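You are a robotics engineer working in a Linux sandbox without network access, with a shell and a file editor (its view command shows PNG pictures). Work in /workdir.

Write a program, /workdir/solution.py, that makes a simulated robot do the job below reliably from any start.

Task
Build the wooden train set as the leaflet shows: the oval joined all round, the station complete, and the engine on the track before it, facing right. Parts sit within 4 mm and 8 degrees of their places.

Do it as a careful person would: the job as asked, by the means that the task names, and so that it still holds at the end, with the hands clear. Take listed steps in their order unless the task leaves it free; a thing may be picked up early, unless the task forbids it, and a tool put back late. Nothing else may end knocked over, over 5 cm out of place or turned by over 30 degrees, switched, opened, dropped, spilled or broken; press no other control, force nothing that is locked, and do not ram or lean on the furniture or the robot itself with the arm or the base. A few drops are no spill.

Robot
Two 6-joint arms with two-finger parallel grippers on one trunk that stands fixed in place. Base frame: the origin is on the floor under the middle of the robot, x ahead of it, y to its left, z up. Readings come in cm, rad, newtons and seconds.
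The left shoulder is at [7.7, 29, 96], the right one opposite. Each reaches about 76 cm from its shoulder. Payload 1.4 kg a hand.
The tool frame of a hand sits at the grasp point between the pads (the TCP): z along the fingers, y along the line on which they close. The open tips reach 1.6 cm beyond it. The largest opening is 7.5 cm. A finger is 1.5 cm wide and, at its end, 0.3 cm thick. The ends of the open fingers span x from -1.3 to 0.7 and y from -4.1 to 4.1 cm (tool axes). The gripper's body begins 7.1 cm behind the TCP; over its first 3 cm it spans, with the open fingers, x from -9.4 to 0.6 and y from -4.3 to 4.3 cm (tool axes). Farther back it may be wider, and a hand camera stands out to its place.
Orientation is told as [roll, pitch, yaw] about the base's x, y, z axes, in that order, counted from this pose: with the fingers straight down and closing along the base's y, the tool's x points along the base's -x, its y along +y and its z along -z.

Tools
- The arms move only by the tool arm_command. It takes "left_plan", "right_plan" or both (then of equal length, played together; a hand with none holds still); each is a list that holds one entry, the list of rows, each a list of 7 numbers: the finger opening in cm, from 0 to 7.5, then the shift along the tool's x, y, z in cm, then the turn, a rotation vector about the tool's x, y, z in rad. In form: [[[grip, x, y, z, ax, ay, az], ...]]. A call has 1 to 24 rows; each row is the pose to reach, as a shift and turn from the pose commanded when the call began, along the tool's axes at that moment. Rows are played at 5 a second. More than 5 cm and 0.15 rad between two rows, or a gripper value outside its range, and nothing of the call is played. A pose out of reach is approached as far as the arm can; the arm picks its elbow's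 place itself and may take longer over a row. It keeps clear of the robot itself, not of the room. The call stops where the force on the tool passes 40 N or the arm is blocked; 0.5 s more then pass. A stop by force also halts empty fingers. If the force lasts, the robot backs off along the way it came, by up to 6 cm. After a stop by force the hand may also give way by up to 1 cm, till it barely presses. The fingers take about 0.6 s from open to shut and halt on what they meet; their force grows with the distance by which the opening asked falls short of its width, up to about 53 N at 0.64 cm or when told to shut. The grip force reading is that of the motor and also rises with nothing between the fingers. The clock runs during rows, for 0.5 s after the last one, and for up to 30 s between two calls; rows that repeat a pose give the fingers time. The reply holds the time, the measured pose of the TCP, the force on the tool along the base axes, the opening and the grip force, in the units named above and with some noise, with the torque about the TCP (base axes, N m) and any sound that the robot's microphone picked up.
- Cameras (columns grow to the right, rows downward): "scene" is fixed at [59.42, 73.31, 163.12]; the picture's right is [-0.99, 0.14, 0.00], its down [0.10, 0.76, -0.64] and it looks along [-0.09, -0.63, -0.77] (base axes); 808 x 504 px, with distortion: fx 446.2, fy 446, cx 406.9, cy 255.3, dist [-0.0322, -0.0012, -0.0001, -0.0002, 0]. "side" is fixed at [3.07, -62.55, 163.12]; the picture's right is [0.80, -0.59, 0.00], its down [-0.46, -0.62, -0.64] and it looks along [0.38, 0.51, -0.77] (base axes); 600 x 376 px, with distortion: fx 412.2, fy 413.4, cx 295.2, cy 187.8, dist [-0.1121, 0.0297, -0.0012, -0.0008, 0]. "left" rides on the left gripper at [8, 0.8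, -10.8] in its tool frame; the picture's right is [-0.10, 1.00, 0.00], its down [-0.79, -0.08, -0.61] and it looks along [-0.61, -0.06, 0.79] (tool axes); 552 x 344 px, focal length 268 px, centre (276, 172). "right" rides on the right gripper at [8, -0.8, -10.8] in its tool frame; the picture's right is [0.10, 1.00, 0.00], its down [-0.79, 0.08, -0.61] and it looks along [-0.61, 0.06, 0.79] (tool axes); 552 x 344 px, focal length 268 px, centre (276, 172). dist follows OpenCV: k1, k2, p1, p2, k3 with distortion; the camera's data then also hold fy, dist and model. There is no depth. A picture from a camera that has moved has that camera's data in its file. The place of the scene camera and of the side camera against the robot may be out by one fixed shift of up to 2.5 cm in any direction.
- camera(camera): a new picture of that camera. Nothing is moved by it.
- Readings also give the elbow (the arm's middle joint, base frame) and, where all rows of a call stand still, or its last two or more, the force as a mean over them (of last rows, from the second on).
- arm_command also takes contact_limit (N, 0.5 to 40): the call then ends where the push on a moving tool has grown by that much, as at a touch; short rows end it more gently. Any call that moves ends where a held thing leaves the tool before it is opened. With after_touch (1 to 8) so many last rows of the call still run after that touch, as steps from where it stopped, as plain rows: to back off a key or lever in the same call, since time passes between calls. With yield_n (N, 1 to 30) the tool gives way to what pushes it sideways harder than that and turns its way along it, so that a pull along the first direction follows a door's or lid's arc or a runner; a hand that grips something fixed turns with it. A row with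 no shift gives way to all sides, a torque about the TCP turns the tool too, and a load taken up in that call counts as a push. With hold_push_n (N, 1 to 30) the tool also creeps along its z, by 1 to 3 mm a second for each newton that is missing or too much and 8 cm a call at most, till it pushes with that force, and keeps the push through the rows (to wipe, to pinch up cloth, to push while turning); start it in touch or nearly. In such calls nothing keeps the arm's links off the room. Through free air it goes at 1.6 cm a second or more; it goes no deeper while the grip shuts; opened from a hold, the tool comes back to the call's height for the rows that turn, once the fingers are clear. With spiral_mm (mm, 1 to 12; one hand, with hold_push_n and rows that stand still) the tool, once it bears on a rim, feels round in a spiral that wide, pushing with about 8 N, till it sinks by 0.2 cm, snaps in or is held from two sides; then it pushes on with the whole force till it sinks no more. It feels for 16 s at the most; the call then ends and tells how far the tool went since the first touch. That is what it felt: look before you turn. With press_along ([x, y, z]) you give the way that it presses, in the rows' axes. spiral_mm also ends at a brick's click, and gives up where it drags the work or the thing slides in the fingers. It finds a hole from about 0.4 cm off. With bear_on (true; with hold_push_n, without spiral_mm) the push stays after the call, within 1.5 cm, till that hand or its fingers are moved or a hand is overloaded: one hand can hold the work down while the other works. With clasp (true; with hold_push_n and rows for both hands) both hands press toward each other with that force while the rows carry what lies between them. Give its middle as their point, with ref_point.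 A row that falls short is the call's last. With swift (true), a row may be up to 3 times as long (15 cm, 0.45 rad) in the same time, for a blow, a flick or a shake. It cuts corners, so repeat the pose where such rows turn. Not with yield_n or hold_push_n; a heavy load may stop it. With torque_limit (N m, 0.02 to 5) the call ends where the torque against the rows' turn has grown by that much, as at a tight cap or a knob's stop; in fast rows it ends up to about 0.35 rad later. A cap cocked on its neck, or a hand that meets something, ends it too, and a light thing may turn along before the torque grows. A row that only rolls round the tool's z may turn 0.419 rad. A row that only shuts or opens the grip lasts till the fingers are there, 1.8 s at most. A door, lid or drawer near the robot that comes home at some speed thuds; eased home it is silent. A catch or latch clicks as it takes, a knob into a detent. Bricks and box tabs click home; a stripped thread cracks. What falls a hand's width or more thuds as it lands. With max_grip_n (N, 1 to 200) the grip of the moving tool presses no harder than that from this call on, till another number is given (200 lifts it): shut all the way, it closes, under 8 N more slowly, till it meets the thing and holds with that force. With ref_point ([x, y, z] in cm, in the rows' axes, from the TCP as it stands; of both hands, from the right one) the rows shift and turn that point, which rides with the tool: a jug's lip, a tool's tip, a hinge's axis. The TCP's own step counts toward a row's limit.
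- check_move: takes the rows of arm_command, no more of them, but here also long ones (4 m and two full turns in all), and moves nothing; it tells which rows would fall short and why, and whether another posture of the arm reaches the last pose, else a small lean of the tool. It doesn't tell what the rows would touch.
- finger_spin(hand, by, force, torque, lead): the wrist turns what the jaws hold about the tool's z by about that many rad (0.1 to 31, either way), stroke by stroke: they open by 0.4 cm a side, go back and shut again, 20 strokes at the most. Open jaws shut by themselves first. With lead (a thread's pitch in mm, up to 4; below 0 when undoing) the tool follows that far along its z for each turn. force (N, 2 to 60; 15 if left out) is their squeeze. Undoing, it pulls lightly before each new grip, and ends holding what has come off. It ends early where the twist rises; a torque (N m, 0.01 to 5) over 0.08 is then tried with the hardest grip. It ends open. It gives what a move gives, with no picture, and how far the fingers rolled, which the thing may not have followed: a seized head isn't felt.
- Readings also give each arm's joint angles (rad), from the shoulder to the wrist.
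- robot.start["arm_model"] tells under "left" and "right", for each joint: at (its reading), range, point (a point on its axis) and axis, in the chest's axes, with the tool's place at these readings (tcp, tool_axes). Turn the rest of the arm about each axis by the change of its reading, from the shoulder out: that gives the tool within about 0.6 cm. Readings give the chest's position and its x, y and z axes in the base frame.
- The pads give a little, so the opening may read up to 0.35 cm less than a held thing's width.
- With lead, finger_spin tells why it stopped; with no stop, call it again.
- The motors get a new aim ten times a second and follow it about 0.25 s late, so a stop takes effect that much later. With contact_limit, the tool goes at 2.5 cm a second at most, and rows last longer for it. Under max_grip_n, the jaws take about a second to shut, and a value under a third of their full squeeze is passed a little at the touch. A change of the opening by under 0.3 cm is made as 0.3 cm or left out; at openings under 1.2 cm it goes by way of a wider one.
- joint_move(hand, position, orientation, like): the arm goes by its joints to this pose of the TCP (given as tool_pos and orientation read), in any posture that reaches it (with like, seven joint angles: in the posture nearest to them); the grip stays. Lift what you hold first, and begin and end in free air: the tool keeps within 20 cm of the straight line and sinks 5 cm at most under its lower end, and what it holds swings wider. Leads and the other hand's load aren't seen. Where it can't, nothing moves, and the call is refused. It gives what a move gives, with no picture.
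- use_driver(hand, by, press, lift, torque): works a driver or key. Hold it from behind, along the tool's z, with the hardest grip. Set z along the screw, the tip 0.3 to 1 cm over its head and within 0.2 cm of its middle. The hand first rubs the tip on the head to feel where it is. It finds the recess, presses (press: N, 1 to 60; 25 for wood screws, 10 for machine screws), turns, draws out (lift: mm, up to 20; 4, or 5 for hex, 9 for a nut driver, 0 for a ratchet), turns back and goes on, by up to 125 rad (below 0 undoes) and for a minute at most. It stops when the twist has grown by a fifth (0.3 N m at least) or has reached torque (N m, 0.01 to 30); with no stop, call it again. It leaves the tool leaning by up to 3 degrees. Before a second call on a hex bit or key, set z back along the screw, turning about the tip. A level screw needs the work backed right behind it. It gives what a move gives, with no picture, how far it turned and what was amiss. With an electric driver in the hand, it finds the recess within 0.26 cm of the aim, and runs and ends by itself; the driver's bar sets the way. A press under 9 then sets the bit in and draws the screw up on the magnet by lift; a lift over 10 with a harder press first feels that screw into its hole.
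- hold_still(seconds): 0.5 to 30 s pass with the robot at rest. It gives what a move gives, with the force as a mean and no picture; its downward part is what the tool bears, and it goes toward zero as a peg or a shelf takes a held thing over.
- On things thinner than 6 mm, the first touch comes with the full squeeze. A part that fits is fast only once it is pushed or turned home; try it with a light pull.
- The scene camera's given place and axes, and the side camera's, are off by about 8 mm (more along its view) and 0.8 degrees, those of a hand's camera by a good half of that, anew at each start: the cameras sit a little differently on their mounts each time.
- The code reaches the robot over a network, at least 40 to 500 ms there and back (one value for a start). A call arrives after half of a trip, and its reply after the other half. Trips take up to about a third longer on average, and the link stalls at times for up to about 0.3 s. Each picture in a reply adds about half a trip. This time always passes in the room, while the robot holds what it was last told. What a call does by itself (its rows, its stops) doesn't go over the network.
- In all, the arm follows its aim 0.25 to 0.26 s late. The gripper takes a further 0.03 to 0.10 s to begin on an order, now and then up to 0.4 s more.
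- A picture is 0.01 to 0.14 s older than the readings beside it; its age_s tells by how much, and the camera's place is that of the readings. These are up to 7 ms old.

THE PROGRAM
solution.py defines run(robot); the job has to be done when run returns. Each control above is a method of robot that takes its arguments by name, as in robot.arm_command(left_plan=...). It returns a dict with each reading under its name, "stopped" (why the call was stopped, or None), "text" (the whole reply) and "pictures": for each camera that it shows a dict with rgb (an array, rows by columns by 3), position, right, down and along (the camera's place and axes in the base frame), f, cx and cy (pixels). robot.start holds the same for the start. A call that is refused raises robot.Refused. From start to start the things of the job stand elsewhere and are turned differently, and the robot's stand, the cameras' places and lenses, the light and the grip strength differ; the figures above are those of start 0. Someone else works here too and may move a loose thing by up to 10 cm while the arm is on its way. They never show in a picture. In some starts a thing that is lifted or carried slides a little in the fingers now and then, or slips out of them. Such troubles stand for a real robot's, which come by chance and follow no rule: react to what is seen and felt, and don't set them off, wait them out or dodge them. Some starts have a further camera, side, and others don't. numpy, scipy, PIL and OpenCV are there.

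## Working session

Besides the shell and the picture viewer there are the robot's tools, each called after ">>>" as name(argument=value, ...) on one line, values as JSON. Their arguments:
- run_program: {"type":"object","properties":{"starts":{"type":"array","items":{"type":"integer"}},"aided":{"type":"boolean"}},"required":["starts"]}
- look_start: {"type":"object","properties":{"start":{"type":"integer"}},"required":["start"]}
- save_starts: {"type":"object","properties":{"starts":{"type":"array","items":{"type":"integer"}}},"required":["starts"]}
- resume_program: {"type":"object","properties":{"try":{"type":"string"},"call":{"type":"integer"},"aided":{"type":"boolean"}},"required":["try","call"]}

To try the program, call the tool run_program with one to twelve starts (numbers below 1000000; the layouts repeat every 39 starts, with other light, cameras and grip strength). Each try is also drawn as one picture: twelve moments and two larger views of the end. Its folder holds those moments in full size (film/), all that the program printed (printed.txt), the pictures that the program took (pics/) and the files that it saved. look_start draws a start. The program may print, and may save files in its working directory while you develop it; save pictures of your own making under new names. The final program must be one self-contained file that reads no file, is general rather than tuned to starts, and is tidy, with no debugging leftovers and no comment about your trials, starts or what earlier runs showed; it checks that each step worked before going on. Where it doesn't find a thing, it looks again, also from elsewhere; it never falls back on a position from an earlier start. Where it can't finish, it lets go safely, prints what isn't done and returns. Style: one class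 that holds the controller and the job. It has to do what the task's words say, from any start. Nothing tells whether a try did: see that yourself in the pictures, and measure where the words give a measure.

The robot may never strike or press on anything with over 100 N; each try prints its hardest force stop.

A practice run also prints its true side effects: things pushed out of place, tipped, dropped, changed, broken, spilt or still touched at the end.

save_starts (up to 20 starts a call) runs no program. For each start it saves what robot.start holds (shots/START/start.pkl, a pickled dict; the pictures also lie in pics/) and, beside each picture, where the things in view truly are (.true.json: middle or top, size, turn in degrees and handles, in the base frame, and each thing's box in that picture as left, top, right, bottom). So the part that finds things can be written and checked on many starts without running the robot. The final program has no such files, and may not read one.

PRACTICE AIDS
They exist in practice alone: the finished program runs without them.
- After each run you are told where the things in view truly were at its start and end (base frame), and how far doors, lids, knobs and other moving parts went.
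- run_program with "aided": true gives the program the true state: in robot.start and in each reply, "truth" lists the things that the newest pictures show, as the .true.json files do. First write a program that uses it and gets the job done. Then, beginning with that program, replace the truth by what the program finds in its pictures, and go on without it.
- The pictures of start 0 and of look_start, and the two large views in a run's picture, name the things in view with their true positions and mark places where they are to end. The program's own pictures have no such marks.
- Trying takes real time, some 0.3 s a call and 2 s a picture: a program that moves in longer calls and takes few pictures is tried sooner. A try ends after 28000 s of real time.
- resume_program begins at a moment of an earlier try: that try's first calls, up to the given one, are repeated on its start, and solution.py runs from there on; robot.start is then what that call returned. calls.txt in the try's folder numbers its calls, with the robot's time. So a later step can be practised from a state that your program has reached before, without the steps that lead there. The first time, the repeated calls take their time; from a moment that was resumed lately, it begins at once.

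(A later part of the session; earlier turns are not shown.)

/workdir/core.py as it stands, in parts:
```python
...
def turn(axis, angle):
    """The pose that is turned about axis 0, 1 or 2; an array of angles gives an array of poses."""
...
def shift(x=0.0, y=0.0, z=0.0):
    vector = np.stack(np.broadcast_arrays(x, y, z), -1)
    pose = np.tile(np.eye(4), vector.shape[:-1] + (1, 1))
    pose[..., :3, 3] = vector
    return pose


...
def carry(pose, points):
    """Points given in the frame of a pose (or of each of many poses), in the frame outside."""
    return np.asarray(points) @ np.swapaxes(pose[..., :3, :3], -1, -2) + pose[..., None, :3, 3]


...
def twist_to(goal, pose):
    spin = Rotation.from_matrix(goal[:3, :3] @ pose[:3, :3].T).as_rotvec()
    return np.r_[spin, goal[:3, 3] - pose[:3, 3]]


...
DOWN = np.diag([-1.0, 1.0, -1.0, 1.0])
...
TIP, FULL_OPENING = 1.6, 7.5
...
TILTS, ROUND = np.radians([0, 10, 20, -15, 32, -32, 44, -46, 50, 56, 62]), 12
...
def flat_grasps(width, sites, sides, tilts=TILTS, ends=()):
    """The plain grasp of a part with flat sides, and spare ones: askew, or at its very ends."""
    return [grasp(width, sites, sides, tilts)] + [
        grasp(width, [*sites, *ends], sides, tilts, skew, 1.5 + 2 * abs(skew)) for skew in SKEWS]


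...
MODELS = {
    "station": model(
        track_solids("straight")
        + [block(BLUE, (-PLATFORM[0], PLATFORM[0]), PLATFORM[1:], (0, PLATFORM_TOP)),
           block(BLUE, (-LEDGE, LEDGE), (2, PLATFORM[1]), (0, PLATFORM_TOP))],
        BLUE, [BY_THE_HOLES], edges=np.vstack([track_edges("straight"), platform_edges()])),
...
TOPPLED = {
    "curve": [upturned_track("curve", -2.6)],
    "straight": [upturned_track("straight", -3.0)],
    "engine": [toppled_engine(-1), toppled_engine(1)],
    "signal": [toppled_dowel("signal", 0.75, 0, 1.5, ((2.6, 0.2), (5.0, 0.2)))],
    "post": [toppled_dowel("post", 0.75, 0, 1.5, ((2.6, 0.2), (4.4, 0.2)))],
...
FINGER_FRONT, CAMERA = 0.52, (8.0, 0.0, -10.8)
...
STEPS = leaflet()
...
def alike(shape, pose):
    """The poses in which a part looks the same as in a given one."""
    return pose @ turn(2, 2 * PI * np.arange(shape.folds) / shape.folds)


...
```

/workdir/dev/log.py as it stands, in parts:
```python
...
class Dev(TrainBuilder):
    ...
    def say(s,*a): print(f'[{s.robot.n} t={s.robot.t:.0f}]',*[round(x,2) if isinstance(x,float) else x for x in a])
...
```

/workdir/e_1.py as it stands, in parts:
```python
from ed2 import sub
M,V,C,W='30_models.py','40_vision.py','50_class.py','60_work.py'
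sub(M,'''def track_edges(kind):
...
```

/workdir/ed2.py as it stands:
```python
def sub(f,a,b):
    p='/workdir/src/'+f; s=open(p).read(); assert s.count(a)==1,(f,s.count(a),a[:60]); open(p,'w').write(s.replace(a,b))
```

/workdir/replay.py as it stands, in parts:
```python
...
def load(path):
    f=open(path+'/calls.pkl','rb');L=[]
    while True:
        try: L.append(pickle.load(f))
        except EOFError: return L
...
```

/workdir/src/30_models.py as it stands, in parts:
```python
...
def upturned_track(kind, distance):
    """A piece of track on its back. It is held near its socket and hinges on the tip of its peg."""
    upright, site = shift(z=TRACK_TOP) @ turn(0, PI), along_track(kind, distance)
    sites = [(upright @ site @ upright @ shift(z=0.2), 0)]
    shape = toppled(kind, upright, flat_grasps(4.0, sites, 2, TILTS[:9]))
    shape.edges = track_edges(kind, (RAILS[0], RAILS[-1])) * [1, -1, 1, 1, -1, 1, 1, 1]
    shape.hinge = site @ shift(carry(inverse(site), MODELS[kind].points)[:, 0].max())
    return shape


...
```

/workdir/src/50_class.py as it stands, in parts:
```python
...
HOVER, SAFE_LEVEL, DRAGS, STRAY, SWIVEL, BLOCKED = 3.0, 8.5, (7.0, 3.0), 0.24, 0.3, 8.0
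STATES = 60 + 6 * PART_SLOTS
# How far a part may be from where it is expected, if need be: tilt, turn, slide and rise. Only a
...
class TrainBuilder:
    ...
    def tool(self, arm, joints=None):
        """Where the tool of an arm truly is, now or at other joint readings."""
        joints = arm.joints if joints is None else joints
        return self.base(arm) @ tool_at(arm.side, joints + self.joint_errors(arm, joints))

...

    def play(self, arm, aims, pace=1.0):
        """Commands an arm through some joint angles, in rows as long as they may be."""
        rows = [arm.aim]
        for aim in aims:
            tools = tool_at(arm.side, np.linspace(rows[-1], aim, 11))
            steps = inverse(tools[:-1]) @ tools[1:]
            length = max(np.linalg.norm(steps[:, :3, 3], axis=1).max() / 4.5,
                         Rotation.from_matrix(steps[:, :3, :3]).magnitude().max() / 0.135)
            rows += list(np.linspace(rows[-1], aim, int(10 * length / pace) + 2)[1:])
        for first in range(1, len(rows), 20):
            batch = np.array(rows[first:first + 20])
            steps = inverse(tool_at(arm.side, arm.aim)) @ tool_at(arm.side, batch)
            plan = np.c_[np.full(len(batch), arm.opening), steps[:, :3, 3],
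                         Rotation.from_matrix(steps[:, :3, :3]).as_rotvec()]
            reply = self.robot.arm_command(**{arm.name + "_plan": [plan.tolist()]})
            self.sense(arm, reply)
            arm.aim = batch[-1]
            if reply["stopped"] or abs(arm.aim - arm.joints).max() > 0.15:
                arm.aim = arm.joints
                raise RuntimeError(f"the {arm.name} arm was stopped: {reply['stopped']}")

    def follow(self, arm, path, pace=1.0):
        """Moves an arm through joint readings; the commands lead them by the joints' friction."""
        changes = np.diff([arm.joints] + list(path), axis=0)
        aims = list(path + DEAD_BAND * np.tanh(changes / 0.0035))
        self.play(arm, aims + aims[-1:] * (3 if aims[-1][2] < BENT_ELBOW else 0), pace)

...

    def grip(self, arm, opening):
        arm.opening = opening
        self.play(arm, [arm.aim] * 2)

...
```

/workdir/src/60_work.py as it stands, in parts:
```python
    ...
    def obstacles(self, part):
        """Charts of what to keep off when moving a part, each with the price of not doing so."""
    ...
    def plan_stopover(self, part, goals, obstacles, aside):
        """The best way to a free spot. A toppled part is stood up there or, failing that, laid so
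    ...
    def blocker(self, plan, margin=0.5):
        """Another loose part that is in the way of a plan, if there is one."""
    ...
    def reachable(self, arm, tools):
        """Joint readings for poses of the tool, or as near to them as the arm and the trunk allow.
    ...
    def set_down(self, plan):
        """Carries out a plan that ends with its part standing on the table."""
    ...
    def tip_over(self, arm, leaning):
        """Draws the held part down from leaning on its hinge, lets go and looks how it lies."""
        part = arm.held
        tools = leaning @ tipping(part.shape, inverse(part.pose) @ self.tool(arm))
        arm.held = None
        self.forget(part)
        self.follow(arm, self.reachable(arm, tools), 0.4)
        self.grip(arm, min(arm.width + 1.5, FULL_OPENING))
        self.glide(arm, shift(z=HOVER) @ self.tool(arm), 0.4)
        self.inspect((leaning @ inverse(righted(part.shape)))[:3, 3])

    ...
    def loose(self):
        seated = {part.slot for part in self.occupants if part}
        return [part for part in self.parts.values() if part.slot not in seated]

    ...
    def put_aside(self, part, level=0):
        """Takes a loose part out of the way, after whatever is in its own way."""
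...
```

>>> run_program(starts=[211,216])

```text
start 211: the program ran to its end; ended at 1245 s after 777 calls; force stops 0; side effects: none; picture: runs/047_start211/film.png
truly, at the start (base frame, cm): toy station middle [41.6, 1.3, 74.9], turned -40.0 degrees; curved track middle [74.1, -32.5, 74.6], turned 21.0 degrees; curved track middle [58.9, -22.8, 74.6], turned -85.0 degrees; curved track middle [47.8, -30.9, 74.6], turned 52.0 degrees; curved track middle [37.4, -26.8, 74.6], turned -97.0 degrees; straight track middle [41.0, -48.0, 74.6], turned -27.0 degrees; curved track middle [63.9, 39.9, 74.6], turned 152.0 degrees; curved track middle [43.3, 19.8, 74.6], turned -80.0 degrees; curved track middle [50.8, 37.4, 74.6], turned 79.0 degrees; curved track middle [40.9, 33.0, 74.6], turned -108.0 degrees; toy engine middle [33.9, 58.0, 76.6], turned -18.0 degrees; roof post middle [50.1, -12.6, 77.0], turned 35.0 degrees; roof post middle [55.2, -39.3, 77.0], turned -161.0 degrees; toy signal middle [66.7, -23.7, 77.5], turned -67.0 degrees; toy tree middle [42.1, 46.5, 77.3], turned 47.0 degrees; toy tree middle [72.8, -40.6, 77.3], turned -83.0 degrees
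truly, at the end (base frame, cm): toy station middle [34.8, 6.2, 74.9], turned -89.0 degrees; curved track middle [35.7, 22.4, 74.6], turned -157.0 degrees; curved track middle [43.2, 22.8, 74.6], turned 158.0 degrees; curved track middle [36.9, -10.1, 74.6], turned -22.0 degrees; curved track middle [44.5, -9.6, 74.6], turned 24.0 degrees; straight track middle [50.1, 7.3, 74.6], turned 91.0 degrees; curved track middle [48.7, 17.9, 74.6], turned 114.0 degrees; curved track middle [30.7, 16.8, 74.6], turned -111.0 degrees; curved track middle [31.3, -5.1, 74.6], turned -67.0 degrees; curved track middle [49.4, -4.0, 74.6], turned 69.0 degrees; toy engine middle [30.0, 6.3, 77.6], turned -89.0 degrees; roof post middle [35.9, 9.2, 77.5], turned 70.0 degrees; roof post middle [36.0, 3.2, 77.5], turned -123.0 degrees; toy signal middle [34.0, -1.3, 78.0], turned -89.0 degrees; toy tree middle [39.8, 13.9, 77.8], turned -70.0 degrees; toy tree middle [40.0, -1.2, 77.8], turned 110.0 degrees
8 retries;  [777 t=1245] END sta 0.0/0.0/0, cur 0.5/0.0/0, cur 0.4/-0.0/0, cur 0.6/-0.0/0, cur 0.7/-0.0/0, str 0.9/0.0/0, cur 0.8/0.1/1, cur 1.6/0.1/1, cur 0.7/0.1/0, cur 0.6/0.1/1, eng 2.3/0.4/1, sig 1.2/-0.1/0, tre 0.3/-0.1/0, tre 0.8/-0.0/0, pos 0.4/0.0/0, pos 0.7/-0.0/0, roo 0.7/0.1/1

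start 216: the program ran to its end; ended at 1512 s after 974 calls; force stops 0; side effects: none; picture: runs/047_start216/film.png
truly, at the start (base frame, cm): toy station middle [31.1, 9.4, 74.9], turned 177.0 degrees; curved track middle [59.3, -22.0, 74.6], turned -87.0 degrees; curved track middle [43.0, -10.1, 74.6], turned 78.0 degrees; curved track middle [36.0, -22.7, 74.6], turned -92.0 degrees; curved track middle [28.2, -6.3, 74.6], turned -109.0 degrees; straight track middle [30.8, -33.2, 74.6], turned -7.0 degrees; curved track middle [51.9, 19.3, 74.6], turned -85.0 degrees; curved track middle [43.1, 27.6, 74.6], turned -81.0 degrees; curved track middle [33.8, 32.1, 74.6], turned 105.0 degrees; curved track middle [24.6, 33.3, 74.6], turned -97.0 degrees; toy engine middle [28.3, 50.2, 76.6], turned 15.0 degrees; roof post middle [64.2, -6.6, 77.0], turned -143.0 degrees; roof post middle [43.9, -18.2, 77.0], turned 139.0 degrees; toy signal middle [47.5, -19.8, 77.5], turned -70.0 degrees; toy tree middle [43.2, 56.1, 77.3], turned 114.0 degrees; toy tree middle [55.6, -2.6, 77.3], turned -77.0 degrees
truly, at the end (base frame, cm): toy station middle [30.7, -4.6, 74.9], turned -91.0 degrees; curved track middle [45.1, -15.2, 74.6], turned 67.0 degrees; curved track middle [27.0, -15.9, 74.6], turned -68.0 degrees; curved track middle [32.4, -21.1, 74.6], turned -23.0 degrees; curved track middle [40.1, -20.8, 74.6], turned 23.0 degrees; straight track middle [46.0, -3.7, 74.6], turned 90.0 degrees; curved track middle [32.0, 11.6, 74.6], turned -158.0 degrees; curved track middle [26.9, 6.0, 74.6], turned -113.0 degrees; curved track middle [44.8, 6.7, 74.6], turned 112.0 degrees; curved track middle [39.4, 11.8, 74.6], turned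 157.0 degrees; toy engine middle [25.9, -4.5, 77.6], turned -90.0 degrees; roof post middle [31.8, -7.7, 77.5], turned -102.0 degrees; roof post middle [31.8, -1.6, 77.5], turned 62.0 degrees; toy signal middle [29.7, -12.1, 78.0], turned -90.0 degrees; toy tree middle [35.9, 2.9, 77.8], turned -165.0 degrees; toy tree middle [35.7, -12.1, 77.8], turned -16.0 degrees
11 retries;  [974 t=1512] END sta 0.0/0.0/0, cur 0.9/0.1/0, cur 0.8/0.2/0, cur 1.7/0.0/1, cur 0.8/0.0/0, str 1.5/0.0/0, cur 0.3/0.0/0, cur 1.3/-0.0/1, cur 1.8/-0.1/0, cur 0.9/0.0/0, eng 0.8/0.2/0, sig 1.0/0.0/1, tre 0.9/-0.1/0, tre 0.2/-0.1/0, pos 0.2/0.0/0, pos 0.3/0.0/0, roo 0.7/0.3/0
```

```bash
cd /workdir; for s in 211 216; do echo == $s; grep -v '^  \[' runs/047_start$s/log.txt | awk '/step 10 /{exit} {print}' | grep -v "travel hits" | cut -c1-95 | awk '{k=$3; if(k=="search"&&p=="search"){n++} else {if(n)print "  +"n" searches"; n=0; print}; p=k}' | sed 's/\[\(.*\) t=[0-9]*\]/\1/' | tr '\n' '|' | cut -c1-3600; echo; done
```

```text
== 211
28 doubt 0 [ 73.15 -40.08   3.3 ]|30 aside curve [42.65 20.54] 1.31|46 step 0 station [38.37 -2.06] 0.4 True 0.0|64 FLIP curve 7.29|Setback: the fingers did not close on the curve as they should|77 doubt 1 [38.11 44.48  0.57]|80 doubt 1 [38.1  44.45  0.61]|82 step 1 curve [50.62 37.25] 1.14 True 0.0|104 FLIP curve 2.67|Setback: the right arm was stopped: None|Setback: the right arm was stopped: None|123 doubt 2 [ 47.02 -20.25   0.6 ]|125 step 2 curve [ 47.96 -31.06] 0.36 True 0.0|147 step 3 curve [ 46.65 -19.86] 2.14 True 0.0|175 step 4 curve [40.39 33.81] 2.59 True 0.0|202 FLIP straight 6.33|Setback: the right arm was stopped: stopped in row 20 (right hand): the held thing left the too|221 doubt 5 [ 44.12 -53.75   0.6 ]|224 aside straight [ 44.75 -53.18] 5.36|Setback: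 the right arm was stopped: stopped in row 7 (right hand): the arm was blocked; the com|244 doubt 5 [ 64.33 -49.4    0.6 ]|246 aside straight [ 64.99 -48.84] 15.44|263 aside straight [ 33.31 -24.97] 5.01|284 grooves straight 0.91|284 doubt 5 [52.52 37.78  0.6 ]|287 step 5 straight [52.53 36.94] 1.02 True 0.0|312 FLIP curve 3.58|Setback: the left arm was stopped: None|Setback: the left arm was stopped: None|332 doubt 6 [41.86 47.04  2.9 ]|335 doubt 6 [41.77 46.67  2.74]|338 step 6 curve [64.05 40.47] 2.63 False 0.0|354 step 6 curve [51.12 38.06] 0.48 True 0.0|376 step 7 curve [ 58.72 -21.95] 4.84 False 0.0|392 step 7 curve [36.16 24.61] 0.32 True 0.0|421 step 8 curve [ 73.96 -32.3 ] 8.54 False 0.0|432 SWIVEL|Setback: swivelled on purpose|441 step 8 curve [ 53.2  -31.79] 2.31 False 0.0|454 doubt 8 [41.71 47.07  3.3 ]|456 step 8 curve [31.74 30.82] 0.4 True 0.0|482 step 9 curve [37.8  47.25] 10.91 True 0.0|482 aside tree [41.71 47.09] 0.79|497 step 9 curve [37.76 47.24] 4.14 False 0.0|513 step 9 curve [34.15 41.58] 1.55 True 0.0|543 END sta 0.0/0.0/0, cur 1.0/0.0/1, cur 0.5/0.0/0, cur 0.5/0.1/0, cur 1.0/0.1/0, str |

== 216
28 search ['curve'] [27.16 -9.89  1.5 ]|30 doubt 0 [27.82 -6.49  0.6 ]|32 aside curve [27.66 -5.99] 1.92|49 step 0 station [31.14 14.02] 0.5 True 0.0|Setback: the fingers did not close on the station as they should|62 step 0 station [31.19 14.  ] 1.88 True 0.0|78 FLIP curve 6.77|Setback: the left arm was stopped: None|Setback: the left arm was stopped: None|96 doubt 1 [56.83 31.15  0.6 ]|99 step 1 curve [ 42.79 -10.89] 1.22 True 0.0|121 FLIP curve 5.46|Setback: the left arm was stopped: None|Setback: the left arm was stopped: None|142 doubt 2 [44.88 40.32  1.8 ]|144 doubt 2 [44.88 40.3   1.8 ]|146 step 2 curve [ 35.22 -22.52] 0.66 True 0.0|168 aside post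 [ 43.43 -18.53] 1.32|185 aside signal [ 47.01 -20.11] 0.97|200 step 3 curve [ 46.19 -33.78] 1.49 True 0.0|225 step 4 curve [ 58.56 -22.04] 2.29 True 0.0|250 NOFLIP|250 step 5 straight [ 29.38 -33.31] 0.7 True 0.0|277 FLIP curve 4.8|Setback: the left arm was stopped: None|Setback: the left arm was stopped: None|309 search ['curve'] [20.22 70.19  1.5 ]|  +28 searches|394 step 6 curve [44.67 41.  ] 1.21 True 0.0|428 search ['curve'] [31.79 59.74  1.5 ]|  +18 searches|474 step 7 curve [24.39 33.7 ] 1.53 True 0.0|Setback: the fingers do not get round the curve|484 step 7 curve [24.37 33.7 ] 1.74 True 0.0|507 doubt 8 [35.6  29.53  0.6 ]|509 aside curve [35.12 29.58] 2.93|520 SWIVEL|Setback: swivelled on purpose|529 aside curve [33.69 27.25] 1.24|539 doubt 8 [32.13 21.76  0.6 ]|541 aside curve [32.66 21.93] 3.25|Setback: the left arm was stopped: None|Setback: the left arm was stopped: None|567 search ['curve'] [36.83 68.26  1.5 ]|  +17 searches|612 step 8 curve [56.88 31.62] 4.26 False 0.0|630 step 8 curve [46.32 27.76] 0.41 True 0.0|656 touch up 5 0.56|675 touch up 4 0.51|690 touch up 7 0.34|709 touch up 2 0.54|725 step 9 curve [30.64 29.17] 1.86 True 0.0|755 END sta 0.0/0.0/0, cur 0.5/0.0/0, cur 0.8/0.0/0, cur 0.9/0.0/0, cur 0.0/0.4/0, str|755 touch up 6 0.53|
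```

```bash
cd /workdir; cat > t57.py <<'E'
from replay import *
np.set_printoptions(precision=2,suppress=True,linewidth=170)
import sys
for run,lo,hi,arm in (('047_start211',113,120,'right'),('047_start211',322,328,'left'),('047_start216',87,93,'left'),('047_start216',550,557,'left')):
    L=load('/workdir/runs/'+run);print(run)
    for i in range(lo,hi):
        n,k,r=L[i]
        if n=='camera': continue
        p=k.get(arm+'_plan')
        print(i,n[:3],len(p[0]) if p else '',np.delete(r[arm+'_joint angles'],2),np.array(r[arm+'_tool_pos']).round(1),np.array(r[arm+'_wrist_force']).round(),r[arm+'_width'],r['text'].split('\n')[0][:110] if 'short' in r['text'] or 'reach' in r['text'] else '')
E
python3 t57.py; sed -n 95,120p src/20_arm.py
```

```text
    away = np.linalg.norm(pull)
    return shift(*pull * np.clip(away - 28, 0, most) / away) @ tool


def body_room(side, joints):
    """How far a hand is from the robot's own body."""
    frames = links(side, joints)
    centres = carry(frames[6], HAND_BALLS[:, :3])
    trunk = np.linalg.norm(centres - centres.clip(*TRUNK), axis=-1)
    shoulder = np.linalg.norm(centres - frames[1][..., None, :3, 3], axis=-1) - SHOULDER_RADIUS
    return (np.minimum(trunk, shoulder) - HAND_BALLS[:, 3]).min(-1)


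def joint_room(joints):
    """How far the joints are from their limits."""
    return np.minimum(joints - JOINT_LOW, JOINT_HIGH - joints).min(-1)


def awkwardness(side, joints):
    """A cost for being near a joint's limit, the robot's body or full stretch."""
    room, body = joint_room(joints), body_room(side, joints)
    stretch = (BENT_ELBOW - joints[..., 2]).clip(0)
    costs = 0.06 / np.minimum(room, body / 16).clip(0.025) + 2 * stretch
    return np.where((room > 0.05) & (body > BODY_GAP), costs, np.inf)

Traceback (most recent call last):
  File "/workdir/t57.py", line 1, in <module>
    from replay import *
  File "/workdir/replay.py", line 1, in <module>
    from dv import *
  File "/workdir/dv.py", line 4, in <module>
    from mont import *
  File "/workdir/mont.py", line 3, in <module>
    batch=sys.argv[1]; starts=[int(s) for s in sys.argv[2].split(',')]; out=sys.argv[3]
          ~~~~~~~~^^^
IndexError: list index out of range
```

```bash
cd /workdir; mv mont.py endviews.py; cat > mont.py <<'E'
import numpy as np, cv2
def mont(ims,cols=3,path='/workdir/v/a.png'):
    h=max(i.shape[0] for i in ims);w=max(i.shape[1] for i in ims);M=np.zeros((h*((len(ims)+cols-1)//cols),w*cols,3),'u1')
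    for k,i in enumerate(ims): M[k//cols*h:k//cols*h+i.shape[0],k%cols*w:k%cols*w+i.shape[1]]=i
    cv2.imwrite(path,M[...,::-1])
E
python3 t57.py
```

```text
047_start211
113 arm 3 [ 0.46  0.96  1.45  1.19  1.93 -0.66] [ 38.1 -23.4  78.8] [-4. -2. -1.] 3.96 
115 arm 20 [-0.06  0.07  2.21  0.08  0.69 -0.56] [ 44.4 -21.   94.3] [ 4. -0.  0.] 3.96 
116 arm 8 [-0.13  0.43  2.52 -0.75  0.53 -0.55] [ 42.9 -21.5  83.3] [ 1. -2.  2.] 3.96 
118 arm 4 [-0.13  0.54  2.52 -0.88  0.51 -0.55] [ 43.2 -21.5  81.6] [-1. -0.  2.] 3.96 
119 arm 20 [ 0.02  0.39  2.2   0.07  0.9  -0.92] [ 44.2 -21.6  81.6] [-6.  1. 19.] 3.98 
047_start211
322 arm 3 [-0.65  0.44  2.14  0.46  1.04 -1.38] [35.1 46.4 78.5] [ 1.  1. -3.] 3.96 
324 arm 20 [-0.87  0.37  2.14  0.81  0.57  0.35] [32.8 38.9 90.2] [1. 2. 1.] 3.96 
325 arm 12 [-0.98  0.78  2.23  0.45  0.34  1.21] [34.4 41.8 83.2] [-1. -0.  1.] 3.96 
327 arm 4 [-0.99  0.87  2.2   0.43  0.32  1.2 ] [34.3 41.8 81.5] [ 0. -2.  2.] 3.96 
047_start216
88 arm 20 [-0.35  0.5   2.12 -0.33  0.67 -0.14] [50.6 32.8 85.6] [ 2.  2. -2.] 3.92 
89 arm 6 [-0.4   0.55  2.3  -0.74  0.59 -0.52] [50.2 35.1 84.1] [-2. -0.  2.] 3.92 
91 arm 4 [-0.4   0.63  2.3  -0.84  0.59 -0.51] [50.3 35.1 82.4] [-1. -1.  1.] 3.92 
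92 arm 20 [-0.3   0.52  1.97  0.08  0.94 -0.84] [50.9 36.3 82.6] [-4. -2. 18.] 3.95 
047_start216
551 arm 20 [0.5  0.1  2.23 1.01 2.8  1.73] [33.7 31.  92.9] [ 1. -1. -1.] 3.98 
552 arm 4 [0.51 0.39 2.38 0.6  2.8  1.76] [33.5 31.  83. ] [-0.  1.  2.] 3.98 
554 arm 5 [0.53 0.53 2.37 0.54 2.89 1.81] [33.9 31.  81. ] [-1.  0.  3.] 3.98 
555 arm 20 [0.33 0.26 2.4  0.37 2.4  1.28] [34.3 30.3 81. ] [-3. -4. 32.] 3.98 
556 arm 2 [0.33 0.34 2.44 0.31 2.11 1.36] [31.5 26.4 76.2] [ 1. -2.  0.] 5.08 
```

```bash
cd /workdir; cat > t58.py <<'E'
from replay import *
from scipy.spatial.transform import Rotation as R
np.set_printoptions(precision=2,suppress=True,linewidth=170)
for run,i,j,arm in (('047_start211',118,119,'right'),('047_start216',91,92,'left'),('047_start216',554,555,'left')):
    L=load('/workdir/runs/'+run);r=L[i][2]
    Rm=R.from_euler('xyz',r[arm+'_orientation']).as_matrix()@DOWN[:3,:3]
    print('z',Rm[:,2],'after',(R.from_euler('xyz',L[j][2][arm+'_orientation']).as_matrix()@DOWN[:3,:3])[:,2],L[j][2][arm+'_moment'])
    for row in L[j][1][arm+'_plan'][0][4::5]: print('  ',Rm@row[1:4],(Rm@R.from_rotvec(row[4:]).as_matrix())[:,2])
E
python3 t58.py; python3 - <<'E'
import cv2,numpy as np
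from mont import mont
f=['047_start211/L0114','047_start211/L0117','047_start211/L0123','047_start216/L0553']
import glob
ims=[]
for x in f:
    g=glob.glob('/workdir/runs/'+x+'.jpg') or glob.glob('/workdir/runs/'+x[:-1]+'*.jpg')
    ims.append(cv2.resize(cv2.imread(g[0]),None,fx=.33,fy=.33,interpolation=cv2.INTER_AREA)[...,::-1])
mont(ims,4)
E
```

```text
z [ 0.51  0.81 -0.28] after [ 0.36  0.63 -0.69] [-0.01, -0.09, 0.04]
   [-1.43 -2.85 -0.91] [ 0.5   0.77 -0.4 ]
   [-2.13 -3.78 -2.27] [ 0.44  0.7  -0.56]
   [-2.68 -4.25 -4.  ] [ 0.36  0.58 -0.73]
   [-2.81 -4.36 -5.24] [ 0.27  0.44 -0.86]
z [ 0.77 -0.58 -0.27] after [ 0.59 -0.43 -0.68] [-0.76, 0.32, -0.15]
   [-2.47  2.31 -0.92] [ 0.75 -0.54 -0.39]
   [-3.46  2.94 -2.42] [ 0.68 -0.48 -0.55]
   [-4.13  3.2  -4.42] [ 0.57 -0.4  -0.71]
   [-4.25  3.25 -5.83] [ 0.44 -0.3  -0.85]
z [ 0.43  0.87 -0.24] after [ 0.31  0.68 -0.67] [0.87, 0.92, 0.26]
   [-1.42 -2.83 -1.11] [ 0.41  0.83 -0.38]
   [-1.92 -3.91 -2.43] [ 0.36  0.75 -0.55]
   [-2.12 -4.45 -3.64] [ 0.3   0.62 -0.72]
   [-2.09 -4.59 -4.83] [ 0.21  0.46 -0.86]
```

View /workdir/v/a.png

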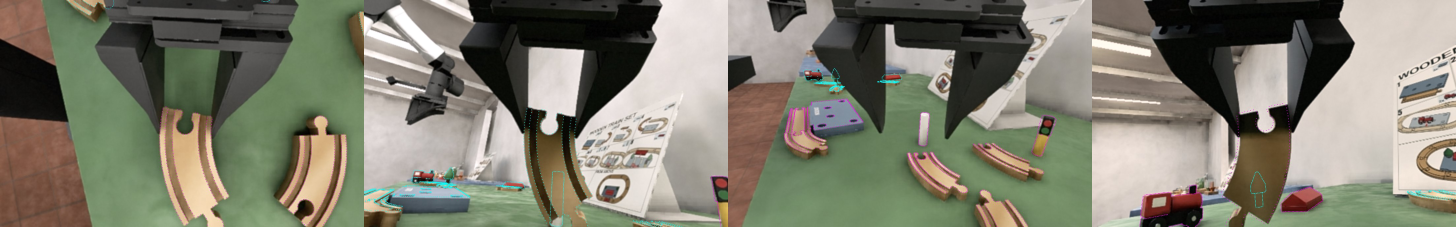

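```bash
cd /workdir; python3 - <<'E'
from ed2 import sub
C,W='50_class.py','60_work.py'
sub(C,'def play(self, arm, aims, pace=1.0):','def play(self, arm, aims, pace=1.0, **options):')
sub(C,'''arm_command(**{arm.name + "_plan": [plan.tolist()]})''','''arm_command(**{arm.name + "_plan": [plan.tolist()]}, **options)''')
sub(C,'''    def grip(self, arm, opening):
        arm.opening = opening
        self.play(arm, [arm.aim] * 2)''','''    def grip(self, arm, opening, **options):
        arm.opening = opening
        self.play(arm, [arm.aim] * 2, **options)''')
sub(W,'''        self.follow(arm, self.reachable(arm, tools), 0.4)
        self.grip(arm, min(arm.width + 1.5, FULL_OPENING))
''','''        try:
            self.grip(arm, 0.0, max_grip_n=LIGHT_GRIP)
            self.follow(arm, self.reachable(arm, tools), 0.4)
            self.say("tipped", twist_to(tools[-1], self.tool(arm)), arm.width)  # dev
        finally:
            self.grip(arm, min(arm.firm + 1.5, FULL_OPENING), max_grip_n=FULL_GRIP)
''')
sub(W,'''        """Draws the held part down from leaning on its hinge, lets go and looks how it lies."""''','''        """Draws the held part down from leaning on its hinge, with a grip so light that it can
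        swivel. Lets go and looks how it lies."""''')
sub(C,'''STATES = 60''','''LIGHT_GRIP, FULL_GRIP = 4.0, 200.0
STATES = 60''')
E
cat > dev/flip2.py <<'E'
import copy
class Dev(Dev):
    """only practises turning pieces over"""
    def work_on(s,step):
        if step.index==0 or any(a.held for a in s.arms): return super().work_on(step)
        for p in s.loose():
            if p.shape is not MODELS[p.kind]: return s.put_aside(p)
        s.tallies['flip']+=1;n=s.tallies['flip']
        if n>4: raise KeyboardInterrupt
        kind='straight' if n==3 else 'curve'
        up=TOPPLED[kind][0];M=np.diag([1.,-1,1,1]);real=MODELS[kind];anti=copy.copy(real)
        anti.upright=up.upright;anti.hinge=M@up.hinge@M
        anti.grasps=flat_grasps(4.0,[(M@shift(*up.grasps[0].sites[0])@turn(2,0.26*(kind=='curve'))@M,0)],2,TILTS[:9])
        for part in s.random.permutation([p for p in s.loose() if p.kind==kind]):
            part.shape=anti
            plan=s.plan_stopover(part,alike(real,s.site@STEPS[5 if n==3 else 1].pose),s.obstacles(part),True)
            if plan.cost<BLOCKED and plan.goal[2,2]<0 and not s.blocker(plan):
                s.say('FLIP',kind,plan.cost)
                try: s.set_down(plan)
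                finally: part.shape=real
                return
            part.shape=real
        s.say('NOFLIP')
    def build(s):
        try: super().build()
        except KeyboardInterrupt: print('done')
E
python3 build.py rec log flip2 main; cat > lg2.sh <<'E'
#!/bin/bash
for d in /workdir/runs/$1*; do echo "== $d"; grep -v '^  \[' $d/log.txt | grep -v "travel hits\| END " | awk '{k=$3; if(k=="search"&&p=="search"){n++} else {if(n)print "+"n" searches"; n=0; print}; p=k}' | sed 's/\[\([0-9]*\) t=[0-9]*\]/\1/; s/  */ /g; s/; the commanded.*//' | grep -E "${2:-.}" | cut -c1-100 | tr '\n' '|'; echo; done
E
chmod +x lg2.sh
```

```text
(no output)
```

>>> run_program(starts=[211,216])

```text
start 211: the program ran to its end; ended at 430 s after 233 calls; force stops 0; side effects: none; picture: runs/048_start211/film.png
truly, at the start (base frame, cm): toy station middle [41.6, 1.3, 74.9], turned -40.0 degrees; curved track middle [74.1, -32.5, 74.6], turned 21.0 degrees; curved track middle [58.9, -22.8, 74.6], turned -85.0 degrees; curved track middle [47.8, -30.9, 74.6], turned 52.0 degrees; curved track middle [37.4, -26.8, 74.6], turned -97.0 degrees; straight track middle [41.0, -48.0, 74.6], turned -27.0 degrees; curved track middle [63.9, 39.9, 74.6], turned 152.0 degrees; curved track middle [43.3, 19.8, 74.6], turned -80.0 degrees; curved track middle [50.8, 37.4, 74.6], turned 79.0 degrees; curved track middle [40.9, 33.0, 74.6], turned -108.0 degrees; toy engine middle [33.9, 58.0, 76.6], turned -18.0 degrees; roof post middle [50.1, -12.6, 77.0], turned 35.0 degrees; roof post middle [55.2, -39.3, 77.0], turned -161.0 degrees; toy signal middle [66.7, -23.7, 77.5], turned -67.0 degrees; toy tree middle [42.1, 46.5, 77.3], turned 47.0 degrees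; toy tree middle [72.8, -40.6, 77.3], turned -83.0 degrees
truly, at the end (base frame, cm): toy station middle [35.0, -6.1, 74.9], turned -90.0 degrees; curved track middle [74.1, -32.5, 74.6], turned 21.0 degrees; curved track middle [58.9, -22.8, 74.6], turned -85.0 degrees; curved track middle [47.8, -30.9, 74.6], turned 52.0 degrees; curved track middle [37.4, -26.8, 74.6], turned -97.0 degrees; straight track middle [44.9, -49.4, 74.6], turned -64.0 degrees; curved track middle [63.9, 39.9, 74.6], turned 152.0 degrees; curved track middle [33.0, 22.3, 74.6], turned 79.0 degrees; curved track middle [51.4, 32.9, 74.6], turned 103.0 degrees; curved track middle [40.9, 33.0, 74.6], turned -108.0 degrees; toy engine middle [33.9, 58.0, 76.6], turned -18.0 degrees; roof post middle [50.1, -12.6, 77.0], turned 35.0 degrees; roof post middle [55.2, -39.3, 77.0], turned -161.0 degrees; toy signal middle [66.7, -23.7, 77.5], turned -67.0 degrees; toy tree middle [42.1, 46.5, 77.3], turned 47.0 degrees; toy tree middle [72.8, -40.6, 77.3], turned -83.0 degrees
2 retries;  [233 t=429] END sta 0.0/0.0/0, CURVE, CURVE, CURVE, CURVE, STRAIGHT, CURVE, CURVE, CURVE, CURVE, ENGINE, SIGNAL, TREE, TREE, POST, POST, ROOF

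start 216: the program ran to its end; ended at 360 s after 212 calls; force stops 0; side effects: none; picture: runs/048_start216/film.png
truly, at the start (base frame, cm): toy station middle [31.1, 9.4, 74.9], turned 177.0 degrees; curved track middle [59.3, -22.0, 74.6], turned -87.0 degrees; curved track middle [43.0, -10.1, 74.6], turned 78.0 degrees; curved track middle [36.0, -22.7, 74.6], turned -92.0 degrees; curved track middle [28.2, -6.3, 74.6], turned -109.0 degrees; straight track middle [30.8, -33.2, 74.6], turned -7.0 degrees; curved track middle [51.9, 19.3, 74.6], turned -85.0 degrees; curved track middle [43.1, 27.6, 74.6], turned -81.0 degrees; curved track middle [33.8, 32.1, 74.6], turned 105.0 degrees; curved track middle [24.6, 33.3, 74.6], turned -97.0 degrees; toy engine middle [28.3, 50.2, 76.6], turned 15.0 degrees; roof post middle [64.2, -6.6, 77.0], turned -143.0 degrees; roof post middle [43.9, -18.2, 77.0], turned 139.0 degrees; toy signal middle [47.5, -19.8, 77.5], turned -70.0 degrees; toy tree middle [43.2, 56.1, 77.3], turned 114.0 degrees; toy tree middle [55.6, -2.6, 77.3], turned -77.0 degrees
truly, at the end (base frame, cm): toy station middle [31.2, -3.7, 74.9], turned -90.0 degrees; curved track middle [59.3, -22.0, 74.6], turned -87.0 degrees; curved track middle [43.0, -10.1, 74.6], turned 78.0 degrees; curved track middle [36.0, -22.7, 74.6], turned -92.0 degrees; curved track middle [48.4, -41.9, 74.6], turned -71.0 degrees; straight track middle [30.8, -33.2, 74.6], turned -7.0 degrees; curved track middle [51.9, 19.3, 74.6], turned -85.0 degrees; curved track middle [42.0, 30.0, 74.6], turned 95.0 degrees; curved track middle [33.8, 32.1, 74.6], turned 105.0 degrees; curved track middle [24.6, 33.3, 74.6], turned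 -97.0 degrees; toy engine middle [28.3, 50.2, 76.6], turned 15.0 degrees; roof post middle [64.2, -6.6, 77.0], turned -143.0 degrees; roof post middle [43.9, -18.2, 77.0], turned 139.0 degrees; toy signal middle [47.5, -19.8, 77.5], turned -70.0 degrees; toy tree middle [43.2, 56.1, 77.3], turned 114.0 degrees; toy tree middle [55.6, -2.6, 77.3], turned -77.0 degrees
1 retries;  [212 t=360] END sta 0.0/0.0/0, CURVE, CURVE, CURVE, CURVE, STRAIGHT, CURVE, CURVE, CURVE, CURVE, ENGINE, SIGNAL, TREE, TREE, POST, POST, ROOF
```

```bash
cd /workdir; ./lg2.sh 048
```

```text
== /workdir/runs/048_start211
28 doubt 0 [ 72.94 -40.08 3.3 ]|30 step 0 station [38.34 -2.01] 0.5 True 0.0|46 FLIP curve 4.86|67 tipped [-0.01 0.02 -0. -0.29 0.01 -0.14] 4.0|71 doubt 1 [53.61 36.14 0.6 ]|73 aside curve [53.07 36.11] 3.09|89 tipped [-0.02 -0. 0. -0.03 -0.09 -0.21] 4.03|94 grooves curve 0.73|94 doubt 1 [50.42 31.56 0.6 ]|96 FLIP curve 4.2|112 tipped [ 0. 0.01 -0. -0.21 0.06 0.03] 4.0|116 doubt 1 [45.7 20.1 0.6]|118 aside curve [45.21 20.35] 3.37|Setback: the left arm was stopped: stopped in row 3 (left hand): the arm was blocked|141 doubt 1 [32.75 22.45 0.6 ]|143 FLIP straight 3.53|160 tipped [ 0.01 -0.01 -0. 0.16 0.12 -0.11] 3.98|165 doubt 1 [ 40.88 -48.17 0.6 ]|167 aside straight [ 41.18 -47.38] 2.91|185 tipped [ 0.01 0. -0. -0.21 -0.03 0.07] 3.98|189 grooves straight 0.77|189 doubt 1 [ 44.4 -47.64 0.6 ]|191 doubt 1 [ 45.18 -49.09 0.6 ]|193 FLIP curve 4.22|Setback: the left arm was stopped: stopped in row 5 (left hand): the held thing left the tool|206 lost curve [51.18 31.42 0. ]|208 doubt 1 [55.53 31.33 0.6 ]|210 aside curve [55.41 30.78] 7.48|227 tipped [-0.02 -0.01 0. 0.19 -0.24 -0.24] 4.0|231 doubt 1 [51.09 33.24 0.6 ]|done|
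== /workdir/runs/048_start216
28 search ['curve'] [27.19 -9.98 1.5 ]|30 doubt 0 [27.83 -6.52 0.6 ]|32 aside curve [27.69 -5.98] 1.91|49 step 0 station [31.16 14.02] 0.5 True 0.0|67 FLIP curve 4.76|83 tipped [-0. 0.01 -0. -0.1 -0.07 -0.01] 4.03|87 doubt 1 [45.6 29.78 0.6 ]|89 aside curve [45.08 29.81] 2.62|Setback: the left arm was stopped: stopped in row 4 (left hand): the arm was blocked|113 doubt 1 [42.37 27.67 0.6 ]|115 FLIP curve 4.0|133 tipped [ 0.01 0. -0. 0.02 0.15 -0.28] 4.0|138 doubt 1 [ 49.21 -39.77 0.6 ]|140 aside curve [ 49.72 -39.37] 4.01|157 tipped [ 0.02 0.01 -0. -0.06 0.07 -0.32] 4.03|162 doubt 1 [ 47.68 -42.32 0.6 ]|165 NOFLIP|165 FLIP curve 4.34|183 tipped [ 0. 0.01 0. -0.17 0.08 -0. ] 4.03|187 doubt 1 [45.62 30.41 0.6 ]|189 aside curve [45.64 30.95] 3.05|205 tipped [-0.01 -0. 0. 0.1 -0.04 -0.17] 4.03|209 doubt 1 [42.01 29.71 0.6 ]|done|
```

```bash
cd /workdir; cat > t59.py <<'E'
from replay import *
np.set_printoptions(precision=2,suppress=True,linewidth=170)
for run in ('048_start211','048_start216'):
    L=load('/workdir/runs/'+run);print(run);arm='left'
    j=[i for i,(n,k,r) in enumerate(L) if r.get('stopped') and 'blocked' in r['stopped']][0]
    for i in range(j-3,j+3):
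        n,k,r=L[i]
        if n=='camera': continue
        p=k.get(arm+'_plan')
        print(i,n[:3],len(p[0]) if p else '',k.get('max_grip_n'),np.delete(r[arm+'_joint angles'],2),np.array(r[arm+'_tool_pos']).round(1),np.array(r[arm+'_wrist_force']).round(),r[arm+'_width'],(r['stopped'] or '')[:150], np.array(p[0][-1]) if p and i==j else '')
E
python3 t59.py
```

```text
048_start211
132 arm 4 None [ 0.85  0.95  2.05  0.86  2.77 -0.77] [34.  23.3 82. ] [0. 2. 2.] 3.96  
133 arm 2 4.0 [ 0.85  0.96  2.04  0.87  2.77 -0.77] [34.1 23.2 82.1] [ 0. -0.  2.] 4.0  
134 arm 20 None [ 0.88  0.96  2.02  0.91  2.75 -0.73] [33.7 22.5 82.1] [ 0. -2. -0.] 4.0 stopped in row 3 (left hand): the arm was blocked; the commanded pose is now the measured one [ 0.   -6.15 -0.19 -3.58  0.02 -0.75 -0.01]
135 arm 2 200.0 [ 0.88  0.96  2.02  0.91  2.75 -0.73] [33.7 22.5 82.1] [ 0. -1. -0.] 5.41  
136 arm 2 None [ 0.88  0.87  2.05  0.97  2.75 -0.73] [33.7 22.5 84.6] [ 1. -1. -2.] 5.41  
048_start216
102 arm 4 None [ 0.45  1.15  1.53  1.21  2.74 -0.84] [42.8 30.8 81.7] [-3.  4.  5.] 3.95  
103 arm 2 4.0 [ 0.45  1.15  1.52  1.22  2.74 -0.83] [42.8 30.7 81.7] [-0.  2.  2.] 4.0  
104 arm 20 None [ 0.48  1.15  1.51  1.24  2.72 -0.81] [42.7 29.4 81.6] [ 1.  1. -0.] 4.03 stopped in row 4 (left hand): the arm was blocked; the commanded pose is now the measured one [ 0.   -6.43  0.23 -3.92 -0.04 -0.76  0.  ]
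105 arm 2 200.0 [ 0.48  1.16  1.51  1.24  2.72 -0.81] [42.7 29.5 81.6] [-0. -0.  0.] 5.42  
106 arm 2 None [ 0.48  1.08  1.53  1.29  2.72 -0.81] [42.7 29.5 84. ] [ 1. -1. -2.] 5.42  
```

```bash
cd /workdir; cat > t59.py <<'E'
from replay import *
from scipy.spatial.transform import Rotation as R
np.set_printoptions(precision=2,suppress=True,linewidth=170)
for run in ('048_start211','048_start216'):
    L=load('/workdir/runs/'+run)
    for i,(n,k,r) in enumerate(L):
        if k.get('max_grip_n')==4:
            arm='left' if 'left_plan' in k else 'right'
            T=np.eye(4);T[:3,:3]=R.from_euler('xyz',r[arm+'_orientation']).as_matrix()@DOWN[:3,:3];T[:3,3]=np.array(r[arm+'_tool_pos'])-[0,0,74]
            print(run[-3:],i,arm[0],'tilt %.0f'%np.degrees(np.arctan2(-T[2,0],-T[2,2])),'cam',carry(T,[CAMERA])[0].round(1),np.delete(r[arm+'_joint angles'],2),'BLOCKED' if L[i+1][2]['stopped'] else '')
E
python3 t59.py
```

```text
211 65 l tilt 76 cam [46.7 26.9  3.4] [ 0.13  0.72  2.1  -0.75  2.6   0.46] 
211 88 l tilt -63 cam [50.3 26.4 20.5] [ 0.32  1.16  1.21  1.08  2.65 -1.19] 
211 110 l tilt 75 cam [35.1 14.9  3.1] [ 0.54  0.59  2.47 -1.    2.55  0.43] 
211 133 l tilt -74 cam [29.2 16.5 18.7] [ 0.85  0.96  2.04  0.87  2.77 -0.77] BLOCKED
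211 158 r tilt -75 cam [ 42.7 -43.9  22.8] [-0.14  1.07  1.45  1.29  2.81 -0.91] 
211 183 r tilt 75 cam [ 40.3 -40.8   7. ] [-0.25  0.51  2.34 -0.88  2.39  0.29] 
211 225 l tilt -76 cam [53.8 25.1 19.3] [ 0.28  1.48  0.71  1.49  2.86 -1.06] 
216 81 l tilt 74 cam [37.5 22.4  2.8] [ 0.3   0.58  2.43 -0.81  2.64  0.55] 
216 103 l tilt -73 cam [41.9 22.7 18.4] [ 0.45  1.15  1.52  1.22  2.74 -0.83] BLOCKED
216 132 r tilt -61 cam [ 50.8 -35.2  20.2] [ 0.13  1.18  1.18  1.1   2.61 -1.21] 
216 155 r tilt -74 cam [ 47.  -35.4  18.4] [ 0.09  1.11  1.52  0.76  2.84 -1.31] 
216 181 l tilt 75 cam [37.9 39.3  2.8] [-0.34  0.6   2.46 -0.98  0.58 -0.48] 
216 204 l tilt -61 cam [43.6 26.2 19.7] [ 0.4   0.95  1.7   0.9   2.58 -1.22] 
```

```bash
cd /workdir; python3 - <<'E'
from ed2 import sub
sub('30_models.py','flat_grasps(4.0, sites, 2, TILTS[:9]))\n    shape.edges','flat_grasps(4.0, sites, 2, TILTS[[0, 5, 6, 8]]))\n    shape.edges')
import cv2,glob
from mont import mont
F=sorted(glob.glob('/workdir/runs/047_start216/L*.jpg'));n=lambda f:int(f[-8:-4])
sel=[f for f in F if 298<=n(f)<=309][:4]+[f for f in F if 558<=n(f)<=567][:4]
print([n(f) for f in sel])
mont([cv2.resize(cv2.imread(f),None,fx=.33,fy=.33,interpolation=cv2.INTER_AREA)[...,::-1] for f in sel],4)
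E
sed -i 's/TILTS\[:9\])/TILTS[[0,5,6,8]])/' dev/flip.py dev/flip2.py; python3 build.py
```

```text
[298, 300, 303, 306, 559, 561, 563, 565]
```

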